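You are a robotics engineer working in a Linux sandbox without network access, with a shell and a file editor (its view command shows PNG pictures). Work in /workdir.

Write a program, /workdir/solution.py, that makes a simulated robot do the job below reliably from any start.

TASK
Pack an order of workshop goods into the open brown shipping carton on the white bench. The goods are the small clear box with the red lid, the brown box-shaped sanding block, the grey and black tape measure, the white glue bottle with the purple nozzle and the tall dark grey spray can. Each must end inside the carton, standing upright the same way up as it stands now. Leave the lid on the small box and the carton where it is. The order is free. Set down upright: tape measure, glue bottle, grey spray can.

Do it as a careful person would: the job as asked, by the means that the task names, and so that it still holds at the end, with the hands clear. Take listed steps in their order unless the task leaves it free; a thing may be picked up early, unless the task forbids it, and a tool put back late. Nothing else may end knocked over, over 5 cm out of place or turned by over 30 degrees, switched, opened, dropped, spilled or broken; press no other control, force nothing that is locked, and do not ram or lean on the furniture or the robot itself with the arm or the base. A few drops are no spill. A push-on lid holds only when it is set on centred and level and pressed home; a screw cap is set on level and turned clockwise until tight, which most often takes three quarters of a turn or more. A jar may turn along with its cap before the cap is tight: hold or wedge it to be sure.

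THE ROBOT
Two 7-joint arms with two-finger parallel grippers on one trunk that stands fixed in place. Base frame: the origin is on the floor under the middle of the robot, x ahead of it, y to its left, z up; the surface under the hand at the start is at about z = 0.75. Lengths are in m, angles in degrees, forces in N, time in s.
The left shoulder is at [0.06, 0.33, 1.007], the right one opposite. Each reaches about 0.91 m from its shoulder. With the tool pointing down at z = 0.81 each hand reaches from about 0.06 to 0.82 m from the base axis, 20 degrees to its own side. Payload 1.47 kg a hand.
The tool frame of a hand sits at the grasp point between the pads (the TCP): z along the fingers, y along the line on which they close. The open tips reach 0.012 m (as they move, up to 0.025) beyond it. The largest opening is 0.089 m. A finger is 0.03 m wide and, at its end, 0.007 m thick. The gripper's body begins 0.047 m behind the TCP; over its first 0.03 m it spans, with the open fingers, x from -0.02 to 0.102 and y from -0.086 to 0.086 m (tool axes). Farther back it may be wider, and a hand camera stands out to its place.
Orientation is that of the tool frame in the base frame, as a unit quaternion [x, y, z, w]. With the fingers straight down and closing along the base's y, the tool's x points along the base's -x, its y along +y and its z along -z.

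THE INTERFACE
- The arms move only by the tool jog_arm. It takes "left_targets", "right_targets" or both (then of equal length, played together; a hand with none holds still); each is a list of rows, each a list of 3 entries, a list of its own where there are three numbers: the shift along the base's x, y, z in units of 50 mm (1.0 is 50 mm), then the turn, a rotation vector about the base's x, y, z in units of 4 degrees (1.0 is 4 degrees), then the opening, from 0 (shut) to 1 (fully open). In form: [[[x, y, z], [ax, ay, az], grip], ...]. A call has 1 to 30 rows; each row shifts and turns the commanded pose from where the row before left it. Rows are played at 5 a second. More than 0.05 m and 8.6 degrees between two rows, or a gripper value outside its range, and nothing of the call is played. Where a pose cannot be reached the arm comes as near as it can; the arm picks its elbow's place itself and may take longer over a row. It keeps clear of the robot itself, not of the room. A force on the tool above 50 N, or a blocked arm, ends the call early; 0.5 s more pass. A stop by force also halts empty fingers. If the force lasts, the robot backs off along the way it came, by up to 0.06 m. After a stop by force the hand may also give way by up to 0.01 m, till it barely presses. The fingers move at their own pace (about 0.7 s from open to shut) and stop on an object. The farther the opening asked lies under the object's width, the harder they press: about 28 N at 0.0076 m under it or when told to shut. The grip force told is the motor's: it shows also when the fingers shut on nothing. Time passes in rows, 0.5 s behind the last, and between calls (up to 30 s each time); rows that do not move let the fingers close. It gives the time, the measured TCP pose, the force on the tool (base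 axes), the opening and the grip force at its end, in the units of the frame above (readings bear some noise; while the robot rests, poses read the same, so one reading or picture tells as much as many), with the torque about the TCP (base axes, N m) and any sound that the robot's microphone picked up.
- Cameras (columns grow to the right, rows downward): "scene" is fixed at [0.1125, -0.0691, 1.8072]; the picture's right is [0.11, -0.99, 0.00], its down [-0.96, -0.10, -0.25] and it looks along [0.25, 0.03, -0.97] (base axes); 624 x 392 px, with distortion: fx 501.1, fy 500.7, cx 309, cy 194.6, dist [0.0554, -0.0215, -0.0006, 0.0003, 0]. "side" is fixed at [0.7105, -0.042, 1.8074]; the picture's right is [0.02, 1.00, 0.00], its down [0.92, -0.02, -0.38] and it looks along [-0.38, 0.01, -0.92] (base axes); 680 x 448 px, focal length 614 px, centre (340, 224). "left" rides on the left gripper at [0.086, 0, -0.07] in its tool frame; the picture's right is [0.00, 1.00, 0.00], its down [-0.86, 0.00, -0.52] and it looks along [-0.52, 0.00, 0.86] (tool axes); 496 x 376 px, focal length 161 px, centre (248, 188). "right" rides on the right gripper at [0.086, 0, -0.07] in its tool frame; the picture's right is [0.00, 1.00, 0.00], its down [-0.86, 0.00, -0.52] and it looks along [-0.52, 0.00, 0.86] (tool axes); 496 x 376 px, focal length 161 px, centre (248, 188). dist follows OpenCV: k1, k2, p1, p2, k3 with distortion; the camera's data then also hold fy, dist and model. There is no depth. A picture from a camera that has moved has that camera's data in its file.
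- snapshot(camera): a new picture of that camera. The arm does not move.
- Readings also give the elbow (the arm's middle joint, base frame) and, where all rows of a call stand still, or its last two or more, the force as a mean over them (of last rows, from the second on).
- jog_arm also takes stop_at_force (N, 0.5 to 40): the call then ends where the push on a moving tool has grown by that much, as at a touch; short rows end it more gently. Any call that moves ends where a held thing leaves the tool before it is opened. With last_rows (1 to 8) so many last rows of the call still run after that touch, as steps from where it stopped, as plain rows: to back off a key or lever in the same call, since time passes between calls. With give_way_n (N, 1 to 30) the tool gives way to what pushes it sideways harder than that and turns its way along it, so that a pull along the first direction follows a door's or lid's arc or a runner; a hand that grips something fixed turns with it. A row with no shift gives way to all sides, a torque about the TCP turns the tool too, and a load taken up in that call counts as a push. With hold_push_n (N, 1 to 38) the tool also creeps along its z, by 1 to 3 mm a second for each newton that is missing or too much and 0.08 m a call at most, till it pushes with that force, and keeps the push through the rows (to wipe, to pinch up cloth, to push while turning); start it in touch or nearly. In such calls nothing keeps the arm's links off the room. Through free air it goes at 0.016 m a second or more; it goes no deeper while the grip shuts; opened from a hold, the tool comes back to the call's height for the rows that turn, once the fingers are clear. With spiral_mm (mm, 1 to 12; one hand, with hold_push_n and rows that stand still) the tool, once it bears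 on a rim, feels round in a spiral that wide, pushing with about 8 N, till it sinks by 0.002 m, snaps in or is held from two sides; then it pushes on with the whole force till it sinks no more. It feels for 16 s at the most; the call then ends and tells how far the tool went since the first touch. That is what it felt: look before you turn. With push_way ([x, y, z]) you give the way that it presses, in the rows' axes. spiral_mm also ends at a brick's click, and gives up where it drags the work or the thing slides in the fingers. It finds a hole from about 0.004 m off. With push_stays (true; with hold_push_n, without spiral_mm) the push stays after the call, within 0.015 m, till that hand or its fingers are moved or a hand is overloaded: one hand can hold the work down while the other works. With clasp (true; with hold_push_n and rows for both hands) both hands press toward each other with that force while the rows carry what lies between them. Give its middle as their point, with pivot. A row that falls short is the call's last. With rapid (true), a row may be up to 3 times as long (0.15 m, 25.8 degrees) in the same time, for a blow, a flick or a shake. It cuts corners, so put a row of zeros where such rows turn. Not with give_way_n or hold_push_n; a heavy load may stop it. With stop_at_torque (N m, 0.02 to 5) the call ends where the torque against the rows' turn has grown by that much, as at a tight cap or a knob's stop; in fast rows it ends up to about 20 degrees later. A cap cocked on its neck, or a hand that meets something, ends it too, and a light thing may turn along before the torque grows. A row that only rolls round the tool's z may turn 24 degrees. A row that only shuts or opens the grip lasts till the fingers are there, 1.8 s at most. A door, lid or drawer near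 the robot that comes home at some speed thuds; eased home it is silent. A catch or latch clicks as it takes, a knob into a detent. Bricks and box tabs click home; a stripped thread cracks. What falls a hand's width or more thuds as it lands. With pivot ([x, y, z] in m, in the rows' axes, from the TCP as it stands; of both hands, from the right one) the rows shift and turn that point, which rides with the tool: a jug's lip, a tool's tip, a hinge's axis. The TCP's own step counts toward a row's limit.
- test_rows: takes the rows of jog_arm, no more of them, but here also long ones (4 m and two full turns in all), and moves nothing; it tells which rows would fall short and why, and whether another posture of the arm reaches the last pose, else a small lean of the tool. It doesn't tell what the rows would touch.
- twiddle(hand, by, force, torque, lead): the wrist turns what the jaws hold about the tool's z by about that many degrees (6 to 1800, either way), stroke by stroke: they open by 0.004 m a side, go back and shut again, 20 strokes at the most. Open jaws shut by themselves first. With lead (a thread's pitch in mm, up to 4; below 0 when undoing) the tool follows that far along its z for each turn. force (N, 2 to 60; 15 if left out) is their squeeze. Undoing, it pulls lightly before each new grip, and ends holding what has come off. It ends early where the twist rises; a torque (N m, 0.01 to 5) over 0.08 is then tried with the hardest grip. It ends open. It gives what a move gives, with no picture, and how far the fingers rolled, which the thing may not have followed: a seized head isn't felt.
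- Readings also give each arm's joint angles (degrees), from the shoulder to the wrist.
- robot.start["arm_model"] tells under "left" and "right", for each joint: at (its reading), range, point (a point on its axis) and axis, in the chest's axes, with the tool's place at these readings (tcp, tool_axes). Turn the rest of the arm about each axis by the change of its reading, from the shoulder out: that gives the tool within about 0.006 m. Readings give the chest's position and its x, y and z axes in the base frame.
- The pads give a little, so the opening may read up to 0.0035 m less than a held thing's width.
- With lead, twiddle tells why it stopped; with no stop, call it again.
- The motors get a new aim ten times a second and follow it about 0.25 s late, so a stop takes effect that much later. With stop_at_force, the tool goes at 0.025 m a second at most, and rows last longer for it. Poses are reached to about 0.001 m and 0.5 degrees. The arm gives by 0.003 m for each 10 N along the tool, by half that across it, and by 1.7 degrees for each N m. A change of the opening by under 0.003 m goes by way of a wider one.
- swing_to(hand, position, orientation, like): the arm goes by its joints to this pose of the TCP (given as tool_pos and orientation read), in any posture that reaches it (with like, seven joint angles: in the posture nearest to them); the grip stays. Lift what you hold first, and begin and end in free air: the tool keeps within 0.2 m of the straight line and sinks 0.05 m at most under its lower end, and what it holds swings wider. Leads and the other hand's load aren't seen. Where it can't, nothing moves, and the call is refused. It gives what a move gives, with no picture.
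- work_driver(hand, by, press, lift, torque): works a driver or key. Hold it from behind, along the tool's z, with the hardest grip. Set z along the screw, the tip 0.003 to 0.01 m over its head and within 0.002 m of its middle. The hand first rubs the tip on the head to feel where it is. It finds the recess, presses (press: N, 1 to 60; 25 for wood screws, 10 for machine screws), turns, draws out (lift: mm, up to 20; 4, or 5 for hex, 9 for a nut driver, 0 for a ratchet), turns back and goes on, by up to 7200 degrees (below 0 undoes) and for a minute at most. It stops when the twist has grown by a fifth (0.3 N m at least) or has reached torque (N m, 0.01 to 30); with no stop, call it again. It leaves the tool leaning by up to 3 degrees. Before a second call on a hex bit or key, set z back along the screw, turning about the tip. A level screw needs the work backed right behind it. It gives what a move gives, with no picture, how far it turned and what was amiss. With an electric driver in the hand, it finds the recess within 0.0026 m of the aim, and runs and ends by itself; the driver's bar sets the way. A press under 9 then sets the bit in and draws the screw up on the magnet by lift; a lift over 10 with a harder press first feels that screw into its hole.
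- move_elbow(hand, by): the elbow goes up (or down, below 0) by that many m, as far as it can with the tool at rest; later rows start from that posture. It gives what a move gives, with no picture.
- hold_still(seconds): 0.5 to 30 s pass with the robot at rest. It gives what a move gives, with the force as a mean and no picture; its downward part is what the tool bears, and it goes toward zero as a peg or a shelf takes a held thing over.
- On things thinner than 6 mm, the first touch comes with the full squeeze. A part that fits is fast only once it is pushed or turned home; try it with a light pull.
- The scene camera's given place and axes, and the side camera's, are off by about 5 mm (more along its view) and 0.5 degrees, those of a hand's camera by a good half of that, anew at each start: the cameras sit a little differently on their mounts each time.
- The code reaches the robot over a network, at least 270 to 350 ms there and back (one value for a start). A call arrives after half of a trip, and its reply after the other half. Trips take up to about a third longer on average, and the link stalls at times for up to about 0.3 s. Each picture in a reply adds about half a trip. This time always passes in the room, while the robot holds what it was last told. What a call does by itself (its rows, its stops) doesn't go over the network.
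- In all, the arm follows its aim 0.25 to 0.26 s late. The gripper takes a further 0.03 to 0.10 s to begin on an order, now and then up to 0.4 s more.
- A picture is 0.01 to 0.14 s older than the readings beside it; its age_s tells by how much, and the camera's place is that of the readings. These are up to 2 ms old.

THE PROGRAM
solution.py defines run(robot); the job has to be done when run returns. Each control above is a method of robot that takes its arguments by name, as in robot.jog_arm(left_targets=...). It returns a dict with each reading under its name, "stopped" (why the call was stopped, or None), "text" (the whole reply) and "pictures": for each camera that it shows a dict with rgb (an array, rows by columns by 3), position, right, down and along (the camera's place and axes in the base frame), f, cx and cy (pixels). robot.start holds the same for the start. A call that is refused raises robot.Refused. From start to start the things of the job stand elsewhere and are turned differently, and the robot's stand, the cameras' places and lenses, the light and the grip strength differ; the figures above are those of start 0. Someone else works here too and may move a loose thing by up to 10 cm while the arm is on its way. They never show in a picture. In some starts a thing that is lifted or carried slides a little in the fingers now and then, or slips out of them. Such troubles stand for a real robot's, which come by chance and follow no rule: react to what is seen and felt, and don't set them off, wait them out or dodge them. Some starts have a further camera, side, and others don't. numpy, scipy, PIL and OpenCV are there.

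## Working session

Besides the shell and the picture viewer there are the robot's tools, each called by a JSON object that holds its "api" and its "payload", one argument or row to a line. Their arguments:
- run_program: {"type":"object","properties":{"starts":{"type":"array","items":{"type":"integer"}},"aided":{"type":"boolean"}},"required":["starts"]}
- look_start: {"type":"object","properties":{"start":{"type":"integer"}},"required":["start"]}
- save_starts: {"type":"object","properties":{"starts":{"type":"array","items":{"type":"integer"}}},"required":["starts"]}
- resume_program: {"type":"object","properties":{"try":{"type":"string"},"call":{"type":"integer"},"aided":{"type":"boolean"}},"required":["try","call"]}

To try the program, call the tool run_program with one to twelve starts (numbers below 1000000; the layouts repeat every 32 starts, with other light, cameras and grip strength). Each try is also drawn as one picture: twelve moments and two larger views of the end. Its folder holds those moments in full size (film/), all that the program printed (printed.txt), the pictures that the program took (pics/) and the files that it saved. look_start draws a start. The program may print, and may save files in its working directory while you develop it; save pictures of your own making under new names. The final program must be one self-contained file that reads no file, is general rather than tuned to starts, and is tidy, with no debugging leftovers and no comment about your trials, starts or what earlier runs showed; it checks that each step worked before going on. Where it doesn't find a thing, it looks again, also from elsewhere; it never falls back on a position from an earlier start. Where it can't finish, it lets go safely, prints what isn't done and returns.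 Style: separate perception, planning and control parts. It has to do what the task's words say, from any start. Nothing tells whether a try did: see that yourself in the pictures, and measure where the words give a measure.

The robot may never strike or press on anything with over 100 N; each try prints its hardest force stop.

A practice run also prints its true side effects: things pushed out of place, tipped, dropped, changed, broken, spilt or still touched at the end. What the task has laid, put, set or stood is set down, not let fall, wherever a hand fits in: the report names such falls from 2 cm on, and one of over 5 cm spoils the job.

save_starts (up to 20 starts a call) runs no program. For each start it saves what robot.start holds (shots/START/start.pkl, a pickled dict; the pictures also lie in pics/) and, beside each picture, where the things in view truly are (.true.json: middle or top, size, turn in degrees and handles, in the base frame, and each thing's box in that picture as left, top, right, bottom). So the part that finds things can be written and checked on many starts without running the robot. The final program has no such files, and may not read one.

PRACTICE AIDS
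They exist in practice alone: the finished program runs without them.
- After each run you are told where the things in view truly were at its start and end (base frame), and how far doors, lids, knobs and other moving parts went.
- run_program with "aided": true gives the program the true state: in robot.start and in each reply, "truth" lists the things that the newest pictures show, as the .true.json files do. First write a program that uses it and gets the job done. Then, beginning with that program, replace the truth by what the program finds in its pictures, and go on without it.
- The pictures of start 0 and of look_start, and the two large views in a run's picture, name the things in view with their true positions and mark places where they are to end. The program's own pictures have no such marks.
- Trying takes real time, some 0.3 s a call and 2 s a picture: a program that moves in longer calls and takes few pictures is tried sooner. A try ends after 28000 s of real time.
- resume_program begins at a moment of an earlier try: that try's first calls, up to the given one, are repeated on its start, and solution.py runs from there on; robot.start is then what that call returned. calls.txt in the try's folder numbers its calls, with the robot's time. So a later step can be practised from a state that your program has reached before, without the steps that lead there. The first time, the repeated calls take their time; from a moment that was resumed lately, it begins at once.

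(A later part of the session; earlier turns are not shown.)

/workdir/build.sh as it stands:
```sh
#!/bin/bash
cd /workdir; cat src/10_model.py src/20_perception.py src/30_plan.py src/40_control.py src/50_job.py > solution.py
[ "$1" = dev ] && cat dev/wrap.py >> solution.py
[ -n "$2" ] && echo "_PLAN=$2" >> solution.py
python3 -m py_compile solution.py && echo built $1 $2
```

```bash
cd /workdir && cat src/30_plan.py
```

```text
# ======================================================================================
# Planning
# ======================================================================================

TRAVEL_Z = BENCH_Z + 0.265  # what travels keeps above this, over the carton and the can
DIPS = (0.21, 0.15, 0.08)  # how far under travel height a thing may be carried across the bench
STRETCH_SPARE = 0.014  # the arm never straightens by more than its span less this
AMPLE, ENOUGH, LEAST = 0.025, 0.008, 0.003  # clearances: more is no better; wanted; less is not tried
COLUMN_STEPS = np.array([0.0, 0.1, 0.3, 0.5, 0.7, 0.91, 1.0])
SIDE_STEPS = np.array([0.0, 0.7, 1.0, 1.0, 1.0, 1.0, 1.0])
SLIDING_OPENING = 0.02
SAG = 0.06  # how much lower a thing hangs that has swung or slid in the fingers
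DROOP = 0.03  # how much lower any lifted thing is taken to hang, so that it clears the carton's rim for certain
PLAIN = 0.002  # a grip that costs more than this is worth changing on the bench


@dataclass(frozen=True, eq=False)
class Move:
    """The hand's ways, with and without a thing, from its place of rest (first pose) up to travel height."""
    hand: str
    thing: Thing
    grip: Grip
    loaded: np.ndarray
    empty: np.ndarray
    room: float
    merit: float


@dataclass(frozen=True, eq=False)
class Slide:
    """The hand's ways up from the first and from the last pose of a stroke with the fingertips on a thing."""
    hand: str
    thing: Thing
    first: np.ndarray
    last: np.ndarray


def grip_pose(thing, grip):
    """The tool pose for a grip, or None if the hand would not come from above with level fingers."""
    axes = thing.axes @ tool_axes([0, 0, 0, grip.heading + grip.askew, grip.lean])
    return tool_pose(thing.to_world(grip.point), axes) if abs(axes[2, 1]) < 0.1 and axes[2, 2] < -0.6 else None


def in_hand(name, grip):
    """The held thing in the tool frame."""
    axes = tool_axes([0, 0, 0, grip.heading, grip.lean]).T
    may_swing = not grip.steady and grip.point[0] != 0
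    return Thing(name, axes @ np.subtract(grip.push, grip.point), axes, SAG * may_swing)


def carried(held, pose):
    axes = tool_axes(pose)
    return Thing(held.name, axes @ held.origin + pose[:3], axes @ held.axes)


def release_opening(grip):
    return min(grip.width + 0.015, MAX_OPENING)


def place_balls(poses, balls):
    centres = balls[:, :3] @ np.swapaxes(tool_axes(poses), -1, -2) + poses[..., None, :3]
    return np.concatenate([centres, np.broadcast_to(balls[:, 3:], centres.shape[:-1] + (1,))], -1)


def lowest(balls):
    return (balls[..., 2] - balls[..., 3]).min(-1)


def shortfall(poses, held):
    """How far the hand, with what it holds, is under travel height."""
    low = lowest(place_balls(poses, hand_balls(0.05)))
    if held is not None:
        low = np.minimum(low, lowest(place_balls(poses, held.balls())) - held.sag)
    return TRAVEL_Z - low


def at_heights(column, heights):
    """The poses on a column, or straight beyond its ends, at these heights above its foot."""
    z = column[0, 2] + np.asarray(heights)
    return np.stack([z if i == 2 else np.interp(z, column[:, 2], column[:, i]) for i in range(5)], -1)


def top_of(column, dip=0.0):
    return at_heights(column, column[-1, 2] - column[0, 2] - dip)


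def room_for(balls, obstacles):
    """The least distance of each set of balls (last two axes) from the obstacles."""
    room = np.full(balls.shape[:-2], 1.0)
    for obstacle in obstacles:
        room = np.minimum(room, (obstacle.distance(balls[..., :3]) - balls[..., 3]).min(-1))
    return room


def away_from(obstacles, point):
    """The level direction in which the nearest obstacle is left behind."""
    ways = ring(1, 1, 1, 0, 5)
    balls = np.c_[point + 0.03 * ways, np.zeros(len(ways))]
    return ways[room_for(balls[:, None], obstacles).argmax()]


def hold_of(grip):
    """What is the same for all grips that leave a symmetric thing alike in the hand."""
    return (grip.lean, grip.width, *(rot_z(-grip.heading) @ grip.point).round(3) + 0.0)


def steady(picks):
    return [pick for pick in picks if pick.grip.steady]


def varied_grips(picks, count=6):
    """The grips of the best picks, of which no two hold the thing alike."""
    varied = {}
    for pick in picks:
        if pick.merit > picks[0].merit - 0.012:
            varied.setdefault(hold_of(pick.grip), pick.grip)
    return list(varied.values())[:count]


def gaps_between(earlier, later):
    """For two lists of (move, swept balls): the room that each earlier thing leaves each later move."""
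    swept = np.array([balls for _, balls in later])
    low = lowest(np.swapaxes(swept, 0, 1)) < BENCH_Z + earlier[0][0].thing.kind.height + AMPLE
    return np.array([room_for(swept[:, low], [move.thing]) for move, _ in earlier], np.float32)


def best_combination(options, beam=250):
    """One option of each list, by a beam search that looks ahead; returns their numbers and their rooms."""
    rooms = [np.float32([[move.room for move, _ in found]]) for found in options]
    costs = [np.float32([move.room - move.merit for move, _ in found]) for found in options]
    plans = np.zeros((1, 0), int)
    for k, found in enumerate(options):
        gaps = {i: gaps_between(found, options[i]) for i in range(k + 1, len(options))}
        merits = [(rooms[i] - costs[i])[np.arange(len(plans)), plans[:, i]][:, None] for i in range(k)]
        merits += [rooms[k] - costs[k]]
        merits += [(np.minimum(rooms[i][:, None], gaps[i]) - costs[i]).max(-1) for i in gaps]
        merits = np.maximum(np.broadcast_arrays(*merits), -0.01)
        total = merits.sum(0) + 3 * merits.min(0)
        total += np.random.default_rng(0).uniform(0, 0.001, total.shape)  # keeps ties varied
        rows, columns = np.unravel_index(np.argsort(-total, axis=None)[:beam], total.shape)
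        plans = np.c_[plans[rows], columns]
        rooms = [np.minimum(room[rows], gaps[i][columns]) if i in gaps else room[rows] for i, room in enumerate(rooms)]
    return plans[0], np.array([room[0, i] for room, i in zip(rooms, plans[0])])


def others(things, *names):
    return [thing for name, thing in things.items() if name not in names]


class Planner:
    def __init__(self, arms):
        self.arms = arms
        self.mishaps = []  # tool poses that could not be reached or gave no hold

    def packer(self, carton):
        return min(HANDS, key=lambda hand: np.linalg.norm(self.arms[hand].shoulder - carton.origin))

    def doubt(self, poses):
        """How much clearance it is worth to keep away from earlier mishaps."""
        total = np.zeros(poses.shape[:-1])
        for mishap in self.mishaps:
            alike = np.abs(wrap(poses[..., 3:] - mishap[3:])).max(-1) < 0.6
            total += (0.005 + 0.015 * alike) * (np.linalg.norm(poses[..., :3] - mishap[:3], axis=-1) < 0.035)
        return total

    def within_reach(self, hand, poses):
        """The poses, drawn in toward the shoulder as far as the arm needs at their height."""
        arm, poses = self.arms[hand], poses.copy()
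        for _ in range(3):
            wrist = arm.solve(poses)[1] - arm.shoulder
            allowed = np.sqrt(np.maximum((arm.span - STRETCH_SPARE) ** 2 - wrist[..., 2] ** 2, 0))
            excess = np.maximum(np.hypot(wrist[..., 0], wrist[..., 1]) - allowed, 0)
            poses[..., :2] -= excess[..., None] * unit(wrist[..., :2])
        return poses

    def raised(self, hand, pose, height):
        return self.within_reach(hand, np.r_[pose[:2], max(pose[2], height), pose[3:]][None])[0]

    def arm_balls(self, hand, poses, opening):
        """Balls over hand, wrist and forearm, and the arm's ease in these poses: 0 at a limit, 1 with a reserve."""
        arm, fingers = self.arms[hand], tool_axes(poses)[..., 2]
        joints, wrist, forearm = arm.solve(poses)
        across = unit(np.cross(forearm, fingers))
        links = [(wrist, 0.043), (wrist + 0.045 * across, 0.04), (wrist - 0.045 * across, 0.04),
                 (0.5 * (wrist + poses[..., :3] - 0.19 * fingers), 0.04)]
        links += [(wrist - back * forearm, 0.048) for back in (0.05, 0.1, 0.15, 0.2)]
        links = np.stack([np.concatenate([c, np.full(c.shape[:-1] + (1,), r)], -1) for c, r in links], -2)
        balls = np.concatenate([place_balls(poses, hand_balls(opening)), links], -2)
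        low = np.maximum(arm.limits[:, 0], np.radians([-360, -360, -360, -360, -108, 7, -360]))
        high = np.minimum(arm.limits[:, 1], np.radians([360, 360, 360, 176, 108, 360, 360]))
        reserves = [np.minimum(joints - low, high - joints).min(-1) / np.radians(8),
                    (arm.span - np.linalg.norm(wrist - arm.shoulder, axis=-1)) / (STRETCH_SPARE - 0.003),
                    ((balls[..., :-4, 0] - balls[..., :-4, 3]).min(-1) - arm.shoulder[0] - 0.055) / 0.02]
        return balls, np.min(reserves, axis=0) * (lowest(balls) > BENCH_Z + 0.003)

    def columns(self, hand, poses, held, aside=(0.0, 0.0, 0.0)):
        """Ways up from these poses to travel height, which may step aside at first."""
        columns = np.repeat(poses[:, None], len(COLUMN_STEPS), 1)
        columns[..., 2] += shortfall(poses, held)[:, None] * COLUMN_STEPS
        columns[..., :3] += SIDE_STEPS[:, None] * np.asarray(aside)[..., None, :]
        columns[:, 2:] = self.within_reach(hand, columns[:, 2:])
        return columns

    def swept(self, hand, columns, held, opening, reserve=1.0):
        """For each column: the balls that arm and load sweep, and whether the arm can follow it."""
        balls, ease = self.arm_balls(hand, columns, opening)
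        if held is not None:
            lower = columns.copy()
            lower[..., 2] -= np.clip(columns[..., 2] - columns[:, :1, 2], 0, DROOP)
            balls = np.concatenate([balls, place_balls(lower, held.balls())], -2)
        return balls.reshape(len(columns), -1, 4).astype(np.float32), (ease > reserve).all(-1)

    def pick(self, hand, thing, grip, obstacles, reserve=1.0):
        """The way to pick a thing up with this grip, drawing it out from under an overhang if need be."""
        pose, held = grip_pose(thing, grip), in_hand(thing.name, grip)
        if pose is None:
            return None
        empty = self.columns(hand, pose[None], held)
        balls, easy = self.swept(hand, empty, None, grip.opening, reserve)
        room = min(room_for(balls, obstacles)[0], AMPLE)
        if not easy[0] or room < LEAST:
            return None
        pulls = np.array([0, 0.025, 0.05])
        loaded = self.columns(hand, np.tile(pose, (3, 1)), held, pulls[:, None] * away_from(obstacles, thing.middle))
        balls, easy = self.swept(hand, loaded[:, 1:], held, grip.width, reserve)
        rooms = np.where(easy, np.minimum(room_for(balls, obstacles), room), 0)
        best = np.argmax(rooms - 0.1 * pulls)
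        if rooms[best] < LEAST:
            return None
        slant = np.linalg.norm(loaded[best, -1, :2] - pose[:2])
        merit = rooms[best] - grip.cost - 0.03 * slant - 0.001 * np.cos(pose[3]) - self.doubt(pose)
        return Move(hand, thing, grip, loaded[best], empty[0], rooms[best], merit)

    def picks(self, hand, thing, obstacles, need=LEAST):
        """The ways to pick a thing up, the best first."""
        moves = [self.pick(hand, thing, grip, obstacles)
                 for grip in (thing.kind.grips if thing.upright else thing.kind.righting)]
        return sorted((move for move in moves if move and move.room >= need), key=lambda move: -move.merit)

    def places(self, hand, name, grip, spots, obstacles):
        """The ways to stand a held thing on spots (x, y, z, yaw), with the balls that each sweeps."""
        held, opening = in_hand(name, grip), release_opening(grip)
        offset = rot_z(spots[:, 3]) @ np.subtract(grip.point, grip.push)
        poses = np.c_[spots[:, :3] + offset, spots[:, 3] + grip.heading, np.full(len(spots), grip.lean)]
        balls, easy = self.swept(hand, poses[:, None], held, opening)
        keep = easy & (room_for(balls, obstacles) > LEAST)
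        if not keep.any():
            return []
        backward = -0.02 * (abs(grip.lean) > 0.9) * tool_axes(poses[keep])[..., 2] * [1, 1, 0]
        columns = self.columns(hand, poses[keep], held, backward)
        balls, easy = self.swept(hand, columns, held, opening)
        rooms = np.minimum(room_for(balls, obstacles), AMPLE)
        slants = np.linalg.norm(columns[:, -1, :2] - columns[:, 0, :2], axis=1)
        merits = rooms - grip.cost - 0.03 * slants - self.doubt(poses[keep])
        return [(Move(hand, standing(name, *spot), grip, column, column, room, merit), swept)
                for spot, column, room, merit, swept, ok in zip(spots[keep], columns, rooms, merits, balls, easy)
                if ok and room > LEAST]

    def carton_places(self, hand, name, grips, carton, obstacles, count=400):
        """A varied choice of ways to stand a thing in the carton."""
        walls, slim = carton.kind.solids[0], name in ("glue", "can")
        shares = grid((-1, -1, 0), (1, 1, 0), 0.1 if name == "box" else 0.125)
        turns = np.radians(range(0, 360, 30 if slim else 15))
        margin = KINDS[name].solids[0].half_y + 0.011
        feet = carton.to_world(shares * [walls.half_x - margin, walls.half_y - margin, 0] + CARTON_FLOOR * UP)
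        found = []
        for grip in grips:
            spots = np.c_[np.repeat(feet, len(turns), 0), np.tile(carton.yaw + turns - grip.heading, len(feet))]
            found += self.places(hand, name, grip, spots, [carton] + obstacles)
        found.sort(key=lambda f: -f[0].merit)
        for cell in (0.006, 0.012, 0.018, 0.024, 0.032, 0.045):
            varied = {}
            for move, swept in found:
                turn = 0 if slim else round(2 * wrap(move.thing.yaw - carton.yaw, np.pi))
                varied.setdefault((*np.round(move.thing.origin[:2] / cell), turn), (move, swept))
            if len(varied) <= count:
                break
        return list(varied.values())

    def route(self, hand, start, goal, held=None, dip=0.0):
        """Poses from start to goal at travel height less the dip, turning as the wrist allows; and if they are easy."""
        best = None
        for extra in (0, -2 * np.pi, 2 * np.pi):
            poses = np.linspace(start, np.r_[goal[:3], start[3] + wrap(goal[3] - start[3]) + extra, goal[4]], 25)
            poses[1:-1, 2] += np.maximum(shortfall(poses[1:-1], held) - dip, 0)
            poses[1:-1] = self.within_reach(hand, poses[1:-1])
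            joints = np.unwrap(self.arms[hand].solve(poses)[0], axis=0)
            roll = np.abs(joints[:, 6]).max()
            if best is None or roll < best[0] - 0.1:
                smooth = np.abs(np.diff(joints, axis=0)).max() < 0.4 and roll < np.radians(176)
                best = roll, poses[1:], smooth and np.abs(joints[:, 4]).max() < np.radians(115)
        return best[1:]

    def carry_cost(self, pick, put):
        """How much clearance it is worth to spare the wrist its turn, and any strain, between a pick and a put."""
        poses, smooth = self.route(pick.hand, pick.loaded[-1], put.loaded[-1])
        return 0.0012 * abs(poses[-1, 3] - poses[0, 3]) + 0.01 * (not smooth)

    def dip(self, pick, put, obstacles):
        """How far under travel height the thing can be carried from the pick to the put with room to spare."""
        held = in_hand(pick.thing.name, pick.grip)
        for dip in DIPS:
            poses, smooth = self.route(pick.hand, top_of(pick.loaded, dip), top_of(put.loaded, dip), held, dip)
            balls, easy = self.swept(pick.hand, poses[None], held, pick.grip.width, 0.5)
            if smooth and easy[0] and room_for(balls, obstacles)[0] > 0.025:
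                return dip
        return 0.0

    def staging(self, things, pick, put, places):
        """For a thing that would topple and roll if it fell: a more open place over which to raise it, or None."""
        thing, obstacles = pick.thing, others(things, pick.thing.name)
        if not (thing.upright and thing.kind.falls):
            return None
        away, onward = (np.linalg.norm(places[:, :2] - end.thing.origin[:2], axis=1) for end in (pick, put))
        detours = away + onward - np.linalg.norm((put.thing.origin - thing.origin)[:2])
        gains = places[:, 3] - (places[:, 3] - away).max() - 0.08 * detours
        better = places[np.argsort(-gains)[:np.sum(gains > 0.02)]][:90:3]
        spots = np.c_[better[:, :3], np.full(len(better), thing.yaw + pick.grip.askew)]
        for stage, _ in self.places(pick.hand, thing.name, pick.grip, spots, obstacles) if len(spots) else []:
            if (stage.room > 0.02 and self.dip(pick, stage, obstacles) > DIPS[-1]
                    and self.route(pick.hand, stage.loaded[-1], put.loaded[-1])[1]):
                return stage
        return None

    def lookout(self, hand, place, lean=0.35):
        """A pose with the hand's camera high above a place (x, y)."""
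        outward = unit(np.subtract(place, self.arms[hand].shoulder[:2]))
        back = HandCamera.PLACE[0] * np.cos(lean) + HandCamera.PLACE[2] * np.sin(lean)
        pose = np.r_[place - back * outward, BENCH_Z, np.arctan2(outward[1], outward[0]), lean]
        return self.raised(hand, pose, BENCH_Z + 0.39)

    def side_look(self, thing, side, obstacles):
        """The hand and column whose foot gives the best look at one broad side of a low thing, or None."""
        heading = thing.yaw + side * np.pi / 2
        away, height, lean = grid((0, 0.11, -0.5), (0.1, 0.26, 0), (0.025, 0.03, 0.25)).T
        feet = thing.origin + np.outer(away, rot_z(heading)[:, 0]) + np.outer(height, UP)
        poses = np.c_[feet, np.full(len(feet), heading), lean]
        sight = feet + tool_axes(poses) @ HandCamera.PLACE - thing.middle
        shares = np.linspace(0.2, 1, 12)[:, None]
        cone = np.dstack([thing.middle + shares * sight[:, None], np.tile(0.03 * (1 - shares.T), (len(sight), 1))])
        worth = np.minimum(np.hypot(*sight.T[:2]) / dot(sight, sight), 3.5) * (room_for(cone, obstacles) > 0)
        best, best_worth = None, 0.0
        for hand in HANDS:
            columns = self.columns(hand, poses, None)
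            balls, easy = self.swept(hand, columns, None, MAX_OPENING)
            worths = (worth + height) * (worth > 0) * easy * (room_for(balls, obstacles + [thing]) > 0.02)
            if worths.max() > best_worth:
                best, best_worth = (hand, columns[worths.argmax()]), worths.max()
        return best

    def carton_place(self, things, name, grips, waiting):
        """Where to stand a thing in the carton, and the least room that this leaves it and the waiting things."""
        carton = things["carton"]
        hand = self.packer(carton)
        inside = {other: things[other] for other in things.keys() - {"carton"} if lies_in(carton, things[other].middle)}
        options = [self.carton_places(hand, name, grips, carton, others(inside, name))]
        if not options[0]:
            return None, -1.0
        for later in waiting:
            picks = steady(self.picks(hand, things[later], [carton], ENOUGH)) if things[later].upright else []
            if not picks or picks[0].grip.cost > PLAIN:  # it can be stood elsewhere and gripped anew
                picks = []
            plain = [grip for grip in KINDS[later].grips if grip.cost < PLAIN and grip.heading == 0]
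            options.append(self.carton_places(hand, later, varied_grips(picks) or plain, carton,
                                              others(inside, name, *waiting)))
        plan, rooms = best_combination([found for found in options if found])
        return options[0][plan[0]][0], rooms.min() if all(options) else 0.0

    def bench_place(self, things, pick, places):
        """Where to stand a picked thing on the bench so that the packing hand takes it with ease."""
        name, obstacles, packer = pick.thing.name, others(things, pick.thing.name), self.packer(things["carton"])
        places, to_edge = np.split(places[places[:, 3] > 0.06], [3], axis=1)
        free = np.minimum(room_for(np.c_[places + 0.02 * UP, 0 * to_edge][:, None], obstacles), 0.14)
        liking = (0.15 * free + 0.08 * np.minimum(to_edge[:, 0], 0.15)
                  - 0.02 * np.linalg.norm(places[:, :2] - [0.4, 0], axis=1))
        turns = np.radians(range(0, 360, 20))
        for place in places[np.argsort(-liking)[:60:4]]:
            spots = np.c_[np.tile(place, (len(turns), 1)), turns]
            moves = [move for move, _ in self.places(pick.hand, name, pick.grip, spots, obstacles)]
            moves.sort(key=lambda move: self.carry_cost(pick, move) - move.merit)
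            for move in moves[:6]:
                easy = self.route(pick.hand, pick.loaded[-1], move.loaded[-1], in_hand(name, pick.grip))[1]
                if move.room > 0.015 and easy and steady(self.picks(packer, move.thing, obstacles, 0.02)):
                    return move
        return None

    def relay(self, things, name, places, need):
        """A pick by either hand and a place on the bench for it."""
        picks = [pick for hand in HANDS for pick in self.picks(hand, things[name], others(things, name), need)]
        for pick in sorted(picks, key=lambda move: -move.merit)[:8]:
            put = self.bench_place(things, pick, places)
            if put:
                return pick, put
        return None

    def stroke(self, thing, shift, obstacles):
        """The best way for either hand to set its fingertips on a thing and move them by the shift."""
        balls, solid = thing.balls(), thing.kind.solids[0]
        top = np.r_[thing.to_world(UP * solid.top / 2)[:2], (balls[:, 2] + balls[:, 3]).max()]
        ahead, heading, lean = grid((0, 0, -0.6), (0.012, 6.2, 0.6), (0.012, np.pi / 8, 0.3)).T
        poses = np.c_[top + ahead[:, None] * unit(shift), heading, lean]
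        tips = np.c_[-0.013 * np.sign(lean.round(2)), 0 * lean, 0 * lean + finger_reach(SLIDING_OPENING)]
        poses[:, :3] -= (tool_axes(poses) @ tips[..., None])[..., 0]
        best, best_merit = None, -1.0
        for hand in HANDS:
            ways = [self.columns(hand, poses + np.r_[share * shift, 0, 0], None) for share in (0, 0.5, 1)]
            balls, easy = self.swept(hand, np.concatenate(ways, 1), None, SLIDING_OPENING)
            rooms = np.minimum(room_for(balls, obstacles), AMPLE)
            costs = 0.2 * ahead + 0.004 * np.abs(lean) + self.doubt(poses)
            merits = np.where(easy & (rooms > 0.005), rooms - costs, -1)
            if merits.max() > best_merit:
                best, best_merit = Slide(hand, thing, ways[0][merits.argmax()], ways[2][merits.argmax()]), merits.max()
        return best

    def slide(self, things, name, places):
        """The way to slide a low thing toward an open place until it can be gripped."""
        thing, obstacles, carton = things[name], others(things, name), things["carton"]
        if thing.upright and name not in ("box", "block"):
            return None
        if lies_in(carton, thing.middle):
            places = carton.to_world(grid((-0.1, -0.06, 0), (0.1, 0.06, 0), 0.02))
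        shifts = sorted((places[:, :3] - thing.middle) * [1, 1, 0], key=np.linalg.norm)
        wanted = min(room_for(thing.balls(), obstacles), ENOUGH) - 0.002
        for shift in (shift for shift in shifts if 0.025 < np.linalg.norm(shift) < 0.13):
            path = [replace(thing, origin=thing.origin + share * shift) for share in (0.25, 0.5, 0.75, 1)]
            if (min(room_for(step.balls(), obstacles) for step in path) > wanted
                    and any(self.picks(hand, path[-1], obstacles, 0.016) for hand in HANDS)):
                slide = self.stroke(thing, shift, obstacles)
                if slide:
                    return slide
        return None

    def pick_for(self, put, picks):
        """The best of the picks that suit a put."""
        suited = [pick for pick in picks if hold_of(pick.grip) == hold_of(put.grip)]
        return max(suited, key=lambda pick: pick.merit - self.carry_cost(pick, put))

    def next_step(self, things, waiting, places):
        """The next pick and place, into the carton or upright onto a better place on the bench; or a slide."""
        hand = self.packer(things["carton"])
        for need, need_in_carton in ((ENOUGH, 0.006), (LEAST, LEAST), (LEAST, -1.0)):
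            stuck = []
            for name in waiting:
                thing, rest = things[name], [other for other in waiting if other != name]
                picks = self.picks(hand, thing, others(things, name), need) if thing.upright else []
                if need_in_carton > 0:
                    picks = steady(picks)
                if picks:
                    put, room = self.carton_place(things, name, varied_grips(picks), rest)
                    if room > need_in_carton:
                        return self.pick_for(put, picks), put
                frees = any(self.picks(h, things[other], others(things, other, name), need)
                            for other in stuck for h in HANDS)
                awkward = not picks or picks[0].grip.cost > PLAIN
                step = self.relay(things, name, places, need) if awkward or frees else None
                if not picks and not step:
                    stuck.append(name)
                    if need < ENOUGH or not any(self.picks(h, thing, others(things, *rest, name), need) for h in HANDS):
                        step = self.slide(things, name, places)
                if step:
                    return step
        return None
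```

```bash
cd /workdir && cat src/40_control.py src/50_job.py
```

```text
# ======================================================================================
# Control
# ======================================================================================

FAST, CAREFUL, FEELING, CREEP = 0.044, 0.028, 0.009, 0.0016  # the length of a row
MAX_TURN = np.radians(7.5)
TOUCH_FORCE, SLIDING_FORCE = 3.0, 5.0


class Body:
    """Moves the two hands along tool poses and keeps the newest readings."""

    def __init__(self, robot):
        self.robot, self.reading = robot, robot.start
        self.opening = {hand: MAX_OPENING for hand in HANDS}

    def frame(self, hand):
        axes = Rotation.from_quat(self.reading[f"{hand}_orientation"]).as_matrix()
        return np.array(self.reading[f"{hand}_tool_pos"]), axes

    def pose(self, hand):
        return tool_pose(*self.frame(hand))

    def joints(self, hand):
        return np.radians(self.reading[f"{hand}_joint angles"])

    def width(self, hand):
        return self.reading[f"{hand}_width"]

    def holds(self, hand):
        return self.opening[hand] == 0 and self.width(hand) > 0.006

    def is_at(self, hand, pose, tolerance=0.008):
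        error = self.pose(hand) - pose
        return np.linalg.norm(error[:3]) < tolerance and np.abs(wrap(error[3:])).max() < 8 * tolerance

    def picture(self, hand):
        return self.robot.snapshot(camera=hand)["pictures"][hand]

    def play(self, hand, steps, **options):
        """Plays steps (shift, turn) and returns why the robot stopped early, or None."""
        grip = float(np.clip(self.opening[hand] / MAX_OPENING, 0, 1))
        rows = [[(shift / 0.05).tolist(), (np.degrees(turn) / 4).tolist(), grip] for shift, turn in steps]
        for first in range(0, len(rows), 30):
            try:
                self.reading = self.robot.jog_arm(**{f"{hand}_targets": rows[first:first + 30]}, **options)
            except self.robot.Refused as refusal:
                return str(refusal)
            if self.reading["stopped"]:
                break
        return self.reading["stopped"]

    def follow(self, hand, poses, pace=FAST, **options):
        """Moves through the poses, with a gentle start and end."""
        path = np.vstack([self.pose(hand), poses])
        path[:, 3] = np.unwrap(path[:, 3])
        change = np.diff(path, axis=0)
        turn_pace = MAX_TURN * max(pace / FAST, 0.5)
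        effort = np.maximum(np.linalg.norm(change[:, :3], axis=1) / pace, np.hypot(*change[:, 3:].T) / turn_pace)
        effort = np.r_[0, np.cumsum(effort + 1e-6)]
        shares = np.r_[0.3, 0.7, np.ones(max(int(np.ceil(effort[-1])) - 2, 0)), 0.7, 0.3]
        marks = np.cumsum(shares) / shares.sum() * effort[-1]
        samples = np.stack([np.interp(marks, effort, column) for column in path.T], -1)
        position, axes = self.frame(hand)
        shifts = np.diff(np.vstack([position, samples[:, :3]]), axis=0)
        frames = Rotation.from_matrix(np.concatenate([axes[None], tool_axes(samples)]))
        return self.play(hand, zip(shifts, (frames[1:] * frames[:-1].inv()).as_rotvec()), **options)

    def feel(self, hand, poses, pace=FEELING):
        """Moves slowly through the poses and tells whether something stopped the hand."""
        return self.follow(hand, poses, pace, stop_at_force=TOUCH_FORCE) is not None

    def draw(self, hand, pose):
        """Moves slowly to a pose while pressing lightly downward."""
        self.follow(hand, [pose], FEELING / 2, hold_push_n=SLIDING_FORCE, push_way=[0.0, 0.0, -1.0], stop_at_force=15.0)

    def set_opening(self, hand, opening):
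        self.opening[hand] = opening
        return self.play(hand, [(np.zeros(3), np.zeros(3))] * 2)

    def swing(self, hand, pose, joints):
        """Takes the arm by its joints to a pose and posture; tells whether it could."""
        try:
            self.reading = self.robot.swing_to(
                hand=hand, position=pose[:3].tolist(), like=np.degrees(joints).tolist(),
                orientation=Rotation.from_matrix(tool_axes(pose)).as_quat().tolist())
        except self.robot.Refused:
            return False
        return not self.reading["stopped"]

    def raise_elbow(self, hand):
        with suppress(self.robot.Refused):
            self.reading = self.robot.move_elbow(hand=hand, by=0.3)


# ======================================================================================
# The job
# ======================================================================================

SIDE = {"left": 1, "right": -1}
SWING_Z = BENCH_Z + 0.39
PARK = {hand: np.array([0.3, 0.6 * side, SWING_Z, 0.0, 0.0]) for hand, side in SIDE.items()}
# Places (x, y on the hand's own side) above which each hand looks, in the first and in further surveys.
SURVEYS = ([(0.42, 0.3), (0.6, 0.05)],
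           [(0.36, 0.08), (0.62, 0.3), (0.45, 0.5)],
           [(0.34, 0.3), (0.48, 0.15), (0.7, 0.1)])
MAX_STEPS = 16  # for each of the goods
LOOK_HEIGHT = 0.078  # the hand looks again from this far above its gripping pose
PAD_GIVE = 0.0035  # the opening may read this much less than what lies between the pads
MAX_SLIDE = 0.055  # a thing that has slid farther down is no longer between the fingers


class Setback(Exception):
    """A step did not work out. lost names a thing that may have gone anywhere; mishap is a pose to avoid."""

    def __init__(self, message, lost=None, mishap=None):
        super().__init__(message)
        self.lost, self.mishap = lost, mishap


class Job:
    def __init__(self, robot):
        self.body, self.scene = Body(robot), Scene()
        self.planner = Planner({hand: ArmModel(robot.start, hand) for hand in HANDS})
        self.cameras = {}
        self.working = None  # the hand that is not parked
        self.steps = {name: 0 for name in GOODS}
        self.fallen = set()  # things that got away and have not been seen upright for certain since
        self.dropped = set()  # things that slipped out and have not been set down since

    # ---- moving about and looking ----

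    def rise(self, hand, column, dip=0.0):
        """Goes up a column from where the hand is, to travel height less the dip."""
        pose, top = self.body.pose(hand), top_of(column, dip)
        if top[2] > pose[2] + 0.01:
            heights = np.linspace(min(pose[2] + 0.02, top[2]), top[2], 12) - column[0, 2]
            self.body.follow(hand, np.vstack([pose + [0, 0, 0.01, 0, 0], at_heights(column, heights)]), CAREFUL)

    def descend(self, hand, column, height, pace=FEELING):
        """Feels its way down a column to a height above its foot; tells whether something stopped the hand."""
        heights = np.linspace(self.body.pose(hand)[2] - column[0, 2], height, 12)
        return self.body.feel(hand, at_heights(column, heights), pace)

    def swing_over(self, hand, goal):
        """Takes the empty hand high above the goal, with the arm in the posture that the planner assumes."""
        here = self.body.pose(hand)
        if here[2] < SWING_Z - 0.02:
            self.body.follow(hand, [self.planner.raised(hand, here, SWING_Z)])
        poses = (self.planner.raised(hand, goal, SWING_Z + more) for more in (0, 0.06, 0.12))
        return any(self.body.swing(hand, pose, self.planner.arms[hand].solve(pose)[0]) for pose in poses)

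    def travel(self, hand, goal, held=None, dip=0.0):
        """Goes to a pose at travel height less the dip, once the other hand has made room; tells if it got there."""
        if self.working not in (None, hand):
            self.park(self.working)
        self.working = hand
        self.rise(hand, self.planner.columns(hand, self.body.pose(hand)[None], held)[0], dip)
        if held is None and self.swing_over(hand, goal):
            self.body.follow(hand, [goal])
        else:
            self.body.follow(hand, self.planner.route(hand, self.body.pose(hand), goal, held, dip)[0], CAREFUL)
            if self.planner.arms[hand].elbow_error(self.body.joints(hand), self.body.pose(hand)) > 0.08:
                self.body.raise_elbow(hand)
        return self.body.is_at(hand, goal, 0.02)

    def park(self, hand):
        self.travel(hand, PARK[hand])
        self.working = None

    def view(self, hand, picture, held=None):
        view = View(picture, self.cameras[hand], self.body.width(hand), held, self.scene.things.get("carton"))
        self.scene.remember(view)
        return view

    def look(self, hand, held=None):
        return self.view(hand, self.body.picture(hand), held)

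    def look_over(self, hand, places):
        """Views from above these places; the first ones that a hand takes also calibrate its camera."""
        self.body.opening[hand] = MAX_OPENING
        pictures = []
        for place in places:
            self.travel(hand, self.planner.lookout(hand, place))
            pictures.append(self.body.picture(hand))
        if hand not in self.cameras:
            self.cameras[hand] = HandCamera(pictures)
        return [self.view(hand, picture) for picture in pictures]

    def look_into_carton(self):
        carton = self.scene.carton
        places = carton.to_world([[0.075, 0.03, 0], [-0.075, -0.03, 0]])[:, :2]
        views = self.look_over(self.planner.packer(carton), places)
        self.scene.find_carton(views)
        return views

    def survey(self):
        """Looks over the bench, from ever other places, until the carton and all goods are known."""
        views = []
        for places in SURVEYS:
            if all(name in self.scene.things for name in GOODS):
                return
            for hand in HANDS:
                views += self.look_over(hand, [(x, SIDE[hand] * y) for x, y in places])
            if "carton" not in self.scene.things:
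                self.scene.find_carton(views)
            if "carton" in self.scene.things:
                latest = views[-2 * len(places):] + self.look_into_carton()
                for name in GOODS:
                    if name not in self.scene.things:
                        self.scene.find(name, latest)
                self.scene.find_vessels(latest)

    def search_after(self, hand, name):
        """Finds a thing that has got away, and checks on the others that it may have struck."""
        last = self.scene.things.pop(name).middle[:2]
        places = np.clip([last + [0.04, 0.1], last + [0.04, -0.1]], (0.36, -0.5), (0.7, 0.5))
        self.scene.review(self.look_over(hand, places) + self.look_into_carton())
        self.survey()
        self.fallen.add(name)

    def check_rolls(self):
        """Looks from both sides at fallen things that may only seem upright from above."""
        things = self.scene.things
        for name in [name for name in self.fallen if name in ROLLED and name in things and things[name].upright]:
            views = []
            for hand, column in filter(None, [self.planner.side_look(things[name], side, others(things, name))
                                              for side in (1, -1)]):
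                self.body.opening[hand] = MAX_OPENING
                if self.travel(hand, column[-1]):
                    self.descend(hand, column, 0.0)
                    views.append(self.look(hand))
                    self.rise(hand, column)
            if views:
                self.scene.tell_roll(name, views)
            if things[name].upright:
                self.fallen.discard(name)

    # ---- picking up ----

    def hover(self, hand, thing, column):
        """Goes to the top of a column and makes sure that the thing is still about where it was; returns the view."""
        if not self.travel(hand, column[-1]):
            raise Setback(f"the hand did not get above the {thing.kind.label}", mishap=column[0])
        view = self.look(hand)
        self.scene.watch(thing.name, view)
        self.locate(thing, view)
        return view

    def locate(self, thing, view, tolerance=0.03):
        """Notes the thing's place as the view shows it; returns how far that is from the expected one."""
        sighting = self.scene.nearby(thing.name, [view])
        shift = shift_between(sighting.thing, thing)
        if not (sighting.plausible if shift < 0.012 else sighting.convincing):
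            self.scene.rule_out(thing)
            raise Setback(f"the {thing.kind.label} is not where it was seen", lost=thing.name)
        self.scene.things[thing.name] = sighting.thing
        if shift > tolerance:
            raise Setback(f"the {thing.kind.label} is at another place now")
        return shift

    def aim(self, pick):
        """The pick, corrected to the thing's newest place."""
        things, name = self.scene.things, pick.thing.name
        corrected = self.planner.pick(pick.hand, things[name], pick.grip, others(things, name), reserve=0.4)
        if corrected is None or corrected.room < min(pick.room - 0.004, ENOUGH):
            raise Setback(f"this grip on the {pick.thing.kind.label} lacks room", mishap=pick.empty[0])
        return corrected

    def reach_down(self, pick, height):
        hand, column = pick.hand, pick.empty
        if self.descend(hand, column, height) or not self.body.is_at(hand, at_heights(column, height)):
            raise Setback(f"the hand was stopped on its way to the {pick.thing.kind.label}", mishap=column[0])

    def home_in(self, pick, high_view):
        """Brings the open hand low over the thing and corrects its aim until a look confirms it."""
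        for _ in range(3):
            pick = self.aim(pick)
            self.reach_down(pick, LOOK_HEIGHT)
            view = self.look(pick.hand)
            shift = self.locate(pick.thing, view)
            if shift < 0.006 and high_view:
                self.scene.things[pick.thing.name] = self.scene.refit(pick.thing.name, [high_view, view]).thing
            if shift < 0.012:
                return self.aim(pick)
            high_view = None
        raise Setback(f"the place of the {pick.thing.kind.label} stays in doubt", mishap=pick.empty[0])

    def close_on(self, pick):
        """Goes down to the thing, looking on the way and once more at the end, and grips it."""
        body, hand, label = self.body, pick.hand, pick.thing.kind.label
        body.opening[hand] = pick.grip.opening
        view = self.hover(hand, pick.thing, pick.empty)
        try:
            pick = self.home_in(pick, view)
            self.reach_down(pick, 0.0)
            if self.scene.has_moved(pick.thing.name, self.look(hand)):
                raise Setback(f"the {label} is no longer between the fingers", mishap=pick.empty[0])
            body.set_opening(hand, 0)
            if not -PAD_GIVE < body.width(hand) - pick.grip.width < 0.006 + 0.03 * abs(pick.grip.askew):
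                body.set_opening(hand, pick.grip.opening)
                raise Setback(f"the fingers did not close squarely on the {label}", mishap=pick.empty[0])
        except Setback:
            self.rise(hand, pick.empty)
            raise
        return pick

    def check_hold(self, hand, held, column=None):
        """Notices if the thing has slipped out, and then takes the empty hand up."""
        if not self.body.holds(hand):
            self.scene.things[held.name] = carried(held, self.body.pose(hand))
            self.dropped.add(held.name)
            if column is not None:
                self.rise(hand, column)
            raise Setback(f"the {held.kind.label} slipped out of the fingers", lost=held.name)

    # ---- setting down ----

    def touch_down(self, hand, column):
        """Goes down a column until hand or load rests on something; returns how far above its foot, or infinity.

        A load that slides in the fingers feels like a touch, so an early touch has to be felt twice.
        """
        body, loaded = self.body, self.body.holds(hand)
        touch, height = np.inf, body.pose(hand)[2] - column[0, 2]
        for _ in range(8):
            if height < 0.027 or touch < np.inf:
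                stopped = self.descend(hand, column, max(height - 0.04, -0.018), CREEP)
            else:
                stopped = self.descend(hand, column, 0.022)
            height = body.pose(hand)[2] - column[0, 2]
            if body.holds(hand) != loaded or (height < -0.014 and not stopped):
                break
            if stopped and (height < 0.004 or touch - height < 0.005):
                return height if body.is_at(hand, at_heights(column, height), 0.012) else np.inf
            touch = height if stopped else np.inf
        return np.inf

    def lower(self, put, held, trusting):
        """Lowers the held thing; tells whether it stands on its place.

        It touches down early if it has slid, but also if it meets a neighbour: that takes trust in the place.
        """
        height = self.touch_down(put.hand, put.loaded)
        self.check_hold(put.hand, held, put.loaded)
        return height < (MAX_SLIDE if trusting else 0.025)

    def place_is_free(self, put, held):
        """Looks at the place from above, for things may have moved there."""
        scene, name = self.scene, put.thing.name
        view = self.look(put.hand, held)
        scene.track_carton(view)
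        scene.watch(name, view)
        balls = self.planner.swept(put.hand, put.loaded[None], held, release_opening(put.grip))[0]
        return room_for(balls, others(scene.things, name))[0] > LEAST

    def other_place(self, put, waiting):
        scene, name = self.scene, put.thing.name
        if lies_in(scene.carton, put.thing.origin):
            return self.planner.carton_place(scene.things, name, [put.grip], waiting)[0]
        return self.planner.bench_place(scene.things, put, scene.open_places())

    def hangs_loose(self, pick):
        """Whether the thing has slid so far that the fingers hold a thinner part of it."""
        return self.body.width(pick.hand) < pick.grip.width - PAD_GIVE

    def put_back(self, pick, held):
        """Stands the held thing where it was picked up, however it hangs by now."""
        hand, column = pick.hand, pick.loaded
        if not self.body.is_at(hand, at_heights(column, self.body.pose(hand)[2] - column[0, 2]), 0.02):
            self.travel(hand, column[-1], replace(held, sag=SAG))
            self.check_hold(hand, held)
        self.lower(pick, held, trusting=True)
        self.planner.mishaps.append(column[0])

    def lift(self, pick, put, held):
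        """Raises the thing no higher than its way needs, and high only where the bench is open around it.

        Returns the way by which it rose and the dip at which it now is; it stops where the thing hangs loose.
        """
        hand, planner, things = pick.hand, self.planner, self.scene.things
        dip = planner.dip(pick, put, others(things, held.name))
        stage = None if dip > DIPS[-1] else planner.staging(things, pick, put, self.scene.open_places())
        if stage:
            low = planner.dip(pick, stage, others(things, held.name))
            self.rise(hand, pick.loaded, low)
            self.check_hold(hand, held, pick.loaded)
            if not self.hangs_loose(pick):
                self.travel(hand, top_of(stage.loaded, low), held, low)
                self.check_hold(hand, held)
                pick, dip = stage, planner.dip(stage, put, others(things, held.name))
        if not self.hangs_loose(pick):
            self.rise(hand, pick.loaded, dip)
            self.check_hold(hand, held, pick.loaded)
        return pick, dip

    def set_down(self, pick, put, waiting):
        """Stands the held thing on its place or, failing that, back where it rose from; returns the way taken."""
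        hand, held, planner, missed = pick.hand, in_hand(pick.thing.name, pick.grip), self.planner, False
        pick, dip = self.lift(pick, put, held)
        for _ in range(4):
            if put is None or self.hangs_loose(pick):
                break
            arrived = self.travel(hand, top_of(put.loaded, dip), held, dip)
            self.check_hold(hand, held)
            if self.hangs_loose(pick) and lies_in(self.scene.carton, put.thing.origin):
                break
            if not arrived or self.place_is_free(put, held):
                if arrived and self.lower(put, held, trusting=missed or put.room > 0.012):
                    return put
                planner.mishaps.append(put.loaded[0])
                missed = True
                if arrived:
                    self.rise(hand, put.loaded)
                    self.check_hold(hand, held)
            put, dip = self.other_place(put, waiting), 0.0
        self.put_back(pick, held)
        return pick

    def transfer(self, pick, put, waiting):
        body, scene, hand, name = self.body, self.scene, pick.hand, pick.thing.name
        pick = self.close_on(pick)
        scene.ruled_out[name].clear()
        put = self.set_down(pick, put, waiting)
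        self.dropped.discard(name)
        off = (body.pose(hand) - put.loaded[0])[:3] * [1, 1, 0]
        scene.things[name] = expected = replace(put.thing, origin=put.thing.origin + off)
        body.set_opening(hand, release_opening(pick.grip))
        self.rise(hand, put.empty)
        view = self.look(hand)
        scene.track_carton(view)
        sighting = scene.refit(name, [view])
        if not sighting.plausible or shift_between(sighting.thing, expected) > 0.025:
            raise Setback(f"the {put.thing.kind.label} is not seen standing where it was put", lost=name)
        scene.note(sighting.thing)

    def slide(self, slide):
        """Sets the fingertips on a thing and draws it along with them."""
        body, scene, hand, thing = self.body, self.scene, slide.hand, slide.thing
        body.opening[hand] = SLIDING_OPENING
        self.hover(hand, thing, slide.first)
        if shift_between(scene.things[thing.name], thing) > 0.01:
            return
        if self.touch_down(hand, slide.first) > 0.025:
            self.rise(hand, slide.first)
            raise Setback(f"the fingertips missed the {thing.kind.label}", mishap=slide.first[0])
        body.draw(hand, body.pose(hand) + slide.last[0] - slide.first[0])
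        self.rise(hand, slide.last)
        self.locate(thing, self.look(hand), np.inf)
        if shift_between(scene.things[thing.name], thing) < 0.01:
            raise Setback(f"the {thing.kind.label} did not follow the fingertips", mishap=slide.first[0])

    # ---- the whole ----

    def done(self, name):
        return self.scene.packed(name) and name not in self.dropped

    def waiting(self):
        return [name for name in GOODS
                if name in self.scene.things and not self.done(name) and self.steps[name] < MAX_STEPS]

    def take(self, step, waiting):
        """Takes a planned step, and after a setback finds out how things stand."""
        first = step if isinstance(step, Slide) else step[0]
        self.steps[first.thing.name] += 1
        try:
            if isinstance(step, Slide):
                self.slide(step)
            else:
                self.transfer(*step, [name for name in waiting if name != first.thing.name])
        except Setback as setback:
            print(f"Looking again: {setback}.")
            if setback.mishap is not None:
                self.planner.mishaps.append(setback.mishap)
            if setback.lost:
                self.search_after(first.hand, setback.lost)

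    def pack(self):
        """Takes step after step until even a fresh look at everything leaves none to take."""
        fresh_look = False
        while True:
            self.check_rolls()
            waiting = self.waiting()
            step = self.planner.next_step(self.scene.things, waiting, self.scene.open_places())
            if step:
                self.take(step, waiting)
            elif fresh_look:
                return
            else:
                self.inspect(waiting)
            fresh_look = not step

    def inspect(self, waiting):
        """Checks all that is in the carton, and finds anew what is not."""
        for places in self.scene.ruled_out.values():
            places.clear()
        self.scene.review(self.look_into_carton())
        for name in waiting:
            self.scene.things.pop(name, None)
        self.survey()

    def let_go(self, hand):
        """Sets down whatever the hand still holds, on what lies right below it."""
        if self.body.holds(hand):
            pose = self.body.pose(hand)
            self.body.feel(hand, [np.r_[pose[:2], BENCH_Z, pose[3:]]])
            self.body.set_opening(hand, min(self.body.width(hand) + 0.015, MAX_OPENING))

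    def run(self):
        try:
            for hand in HANDS:
                self.park(hand)
            self.survey()
            if "carton" in self.scene.things:
                self.pack()
            else:
                print("The carton was not found.")
        except Exception as error:  # whatever went wrong, the hands still have to come clear
            print(f"Giving up: {error!r}.")
        if self.working:
            self.let_go(self.working)
            self.park(self.working)
        undone = [KINDS[name].label for name in GOODS if not self.done(name)]
        print(f"Not set upright in the carton: {', '.join(undone)}." if undone else "All goods stand in the carton.")


def run(robot):
    Job(robot).run()
```

```bash
cd /workdir && ./build.sh && wc -l solution.py && grep -n -i -E "truth|open\(|pickle|\.json|start [0-9]|debug|TODO" solution.py; tail -5 solution.py; cp solution.py tmp/solution_final_a.py; md5sum solution.py
```

```text
built
1931 solution.py
        print(f"Not set upright in the carton: {', '.join(undone)}." if undone else "All goods stand in the carton.")


def run(robot):
    Job(robot).run()
a729140eeffbe7af0fb768725539cd8b  solution.py
```

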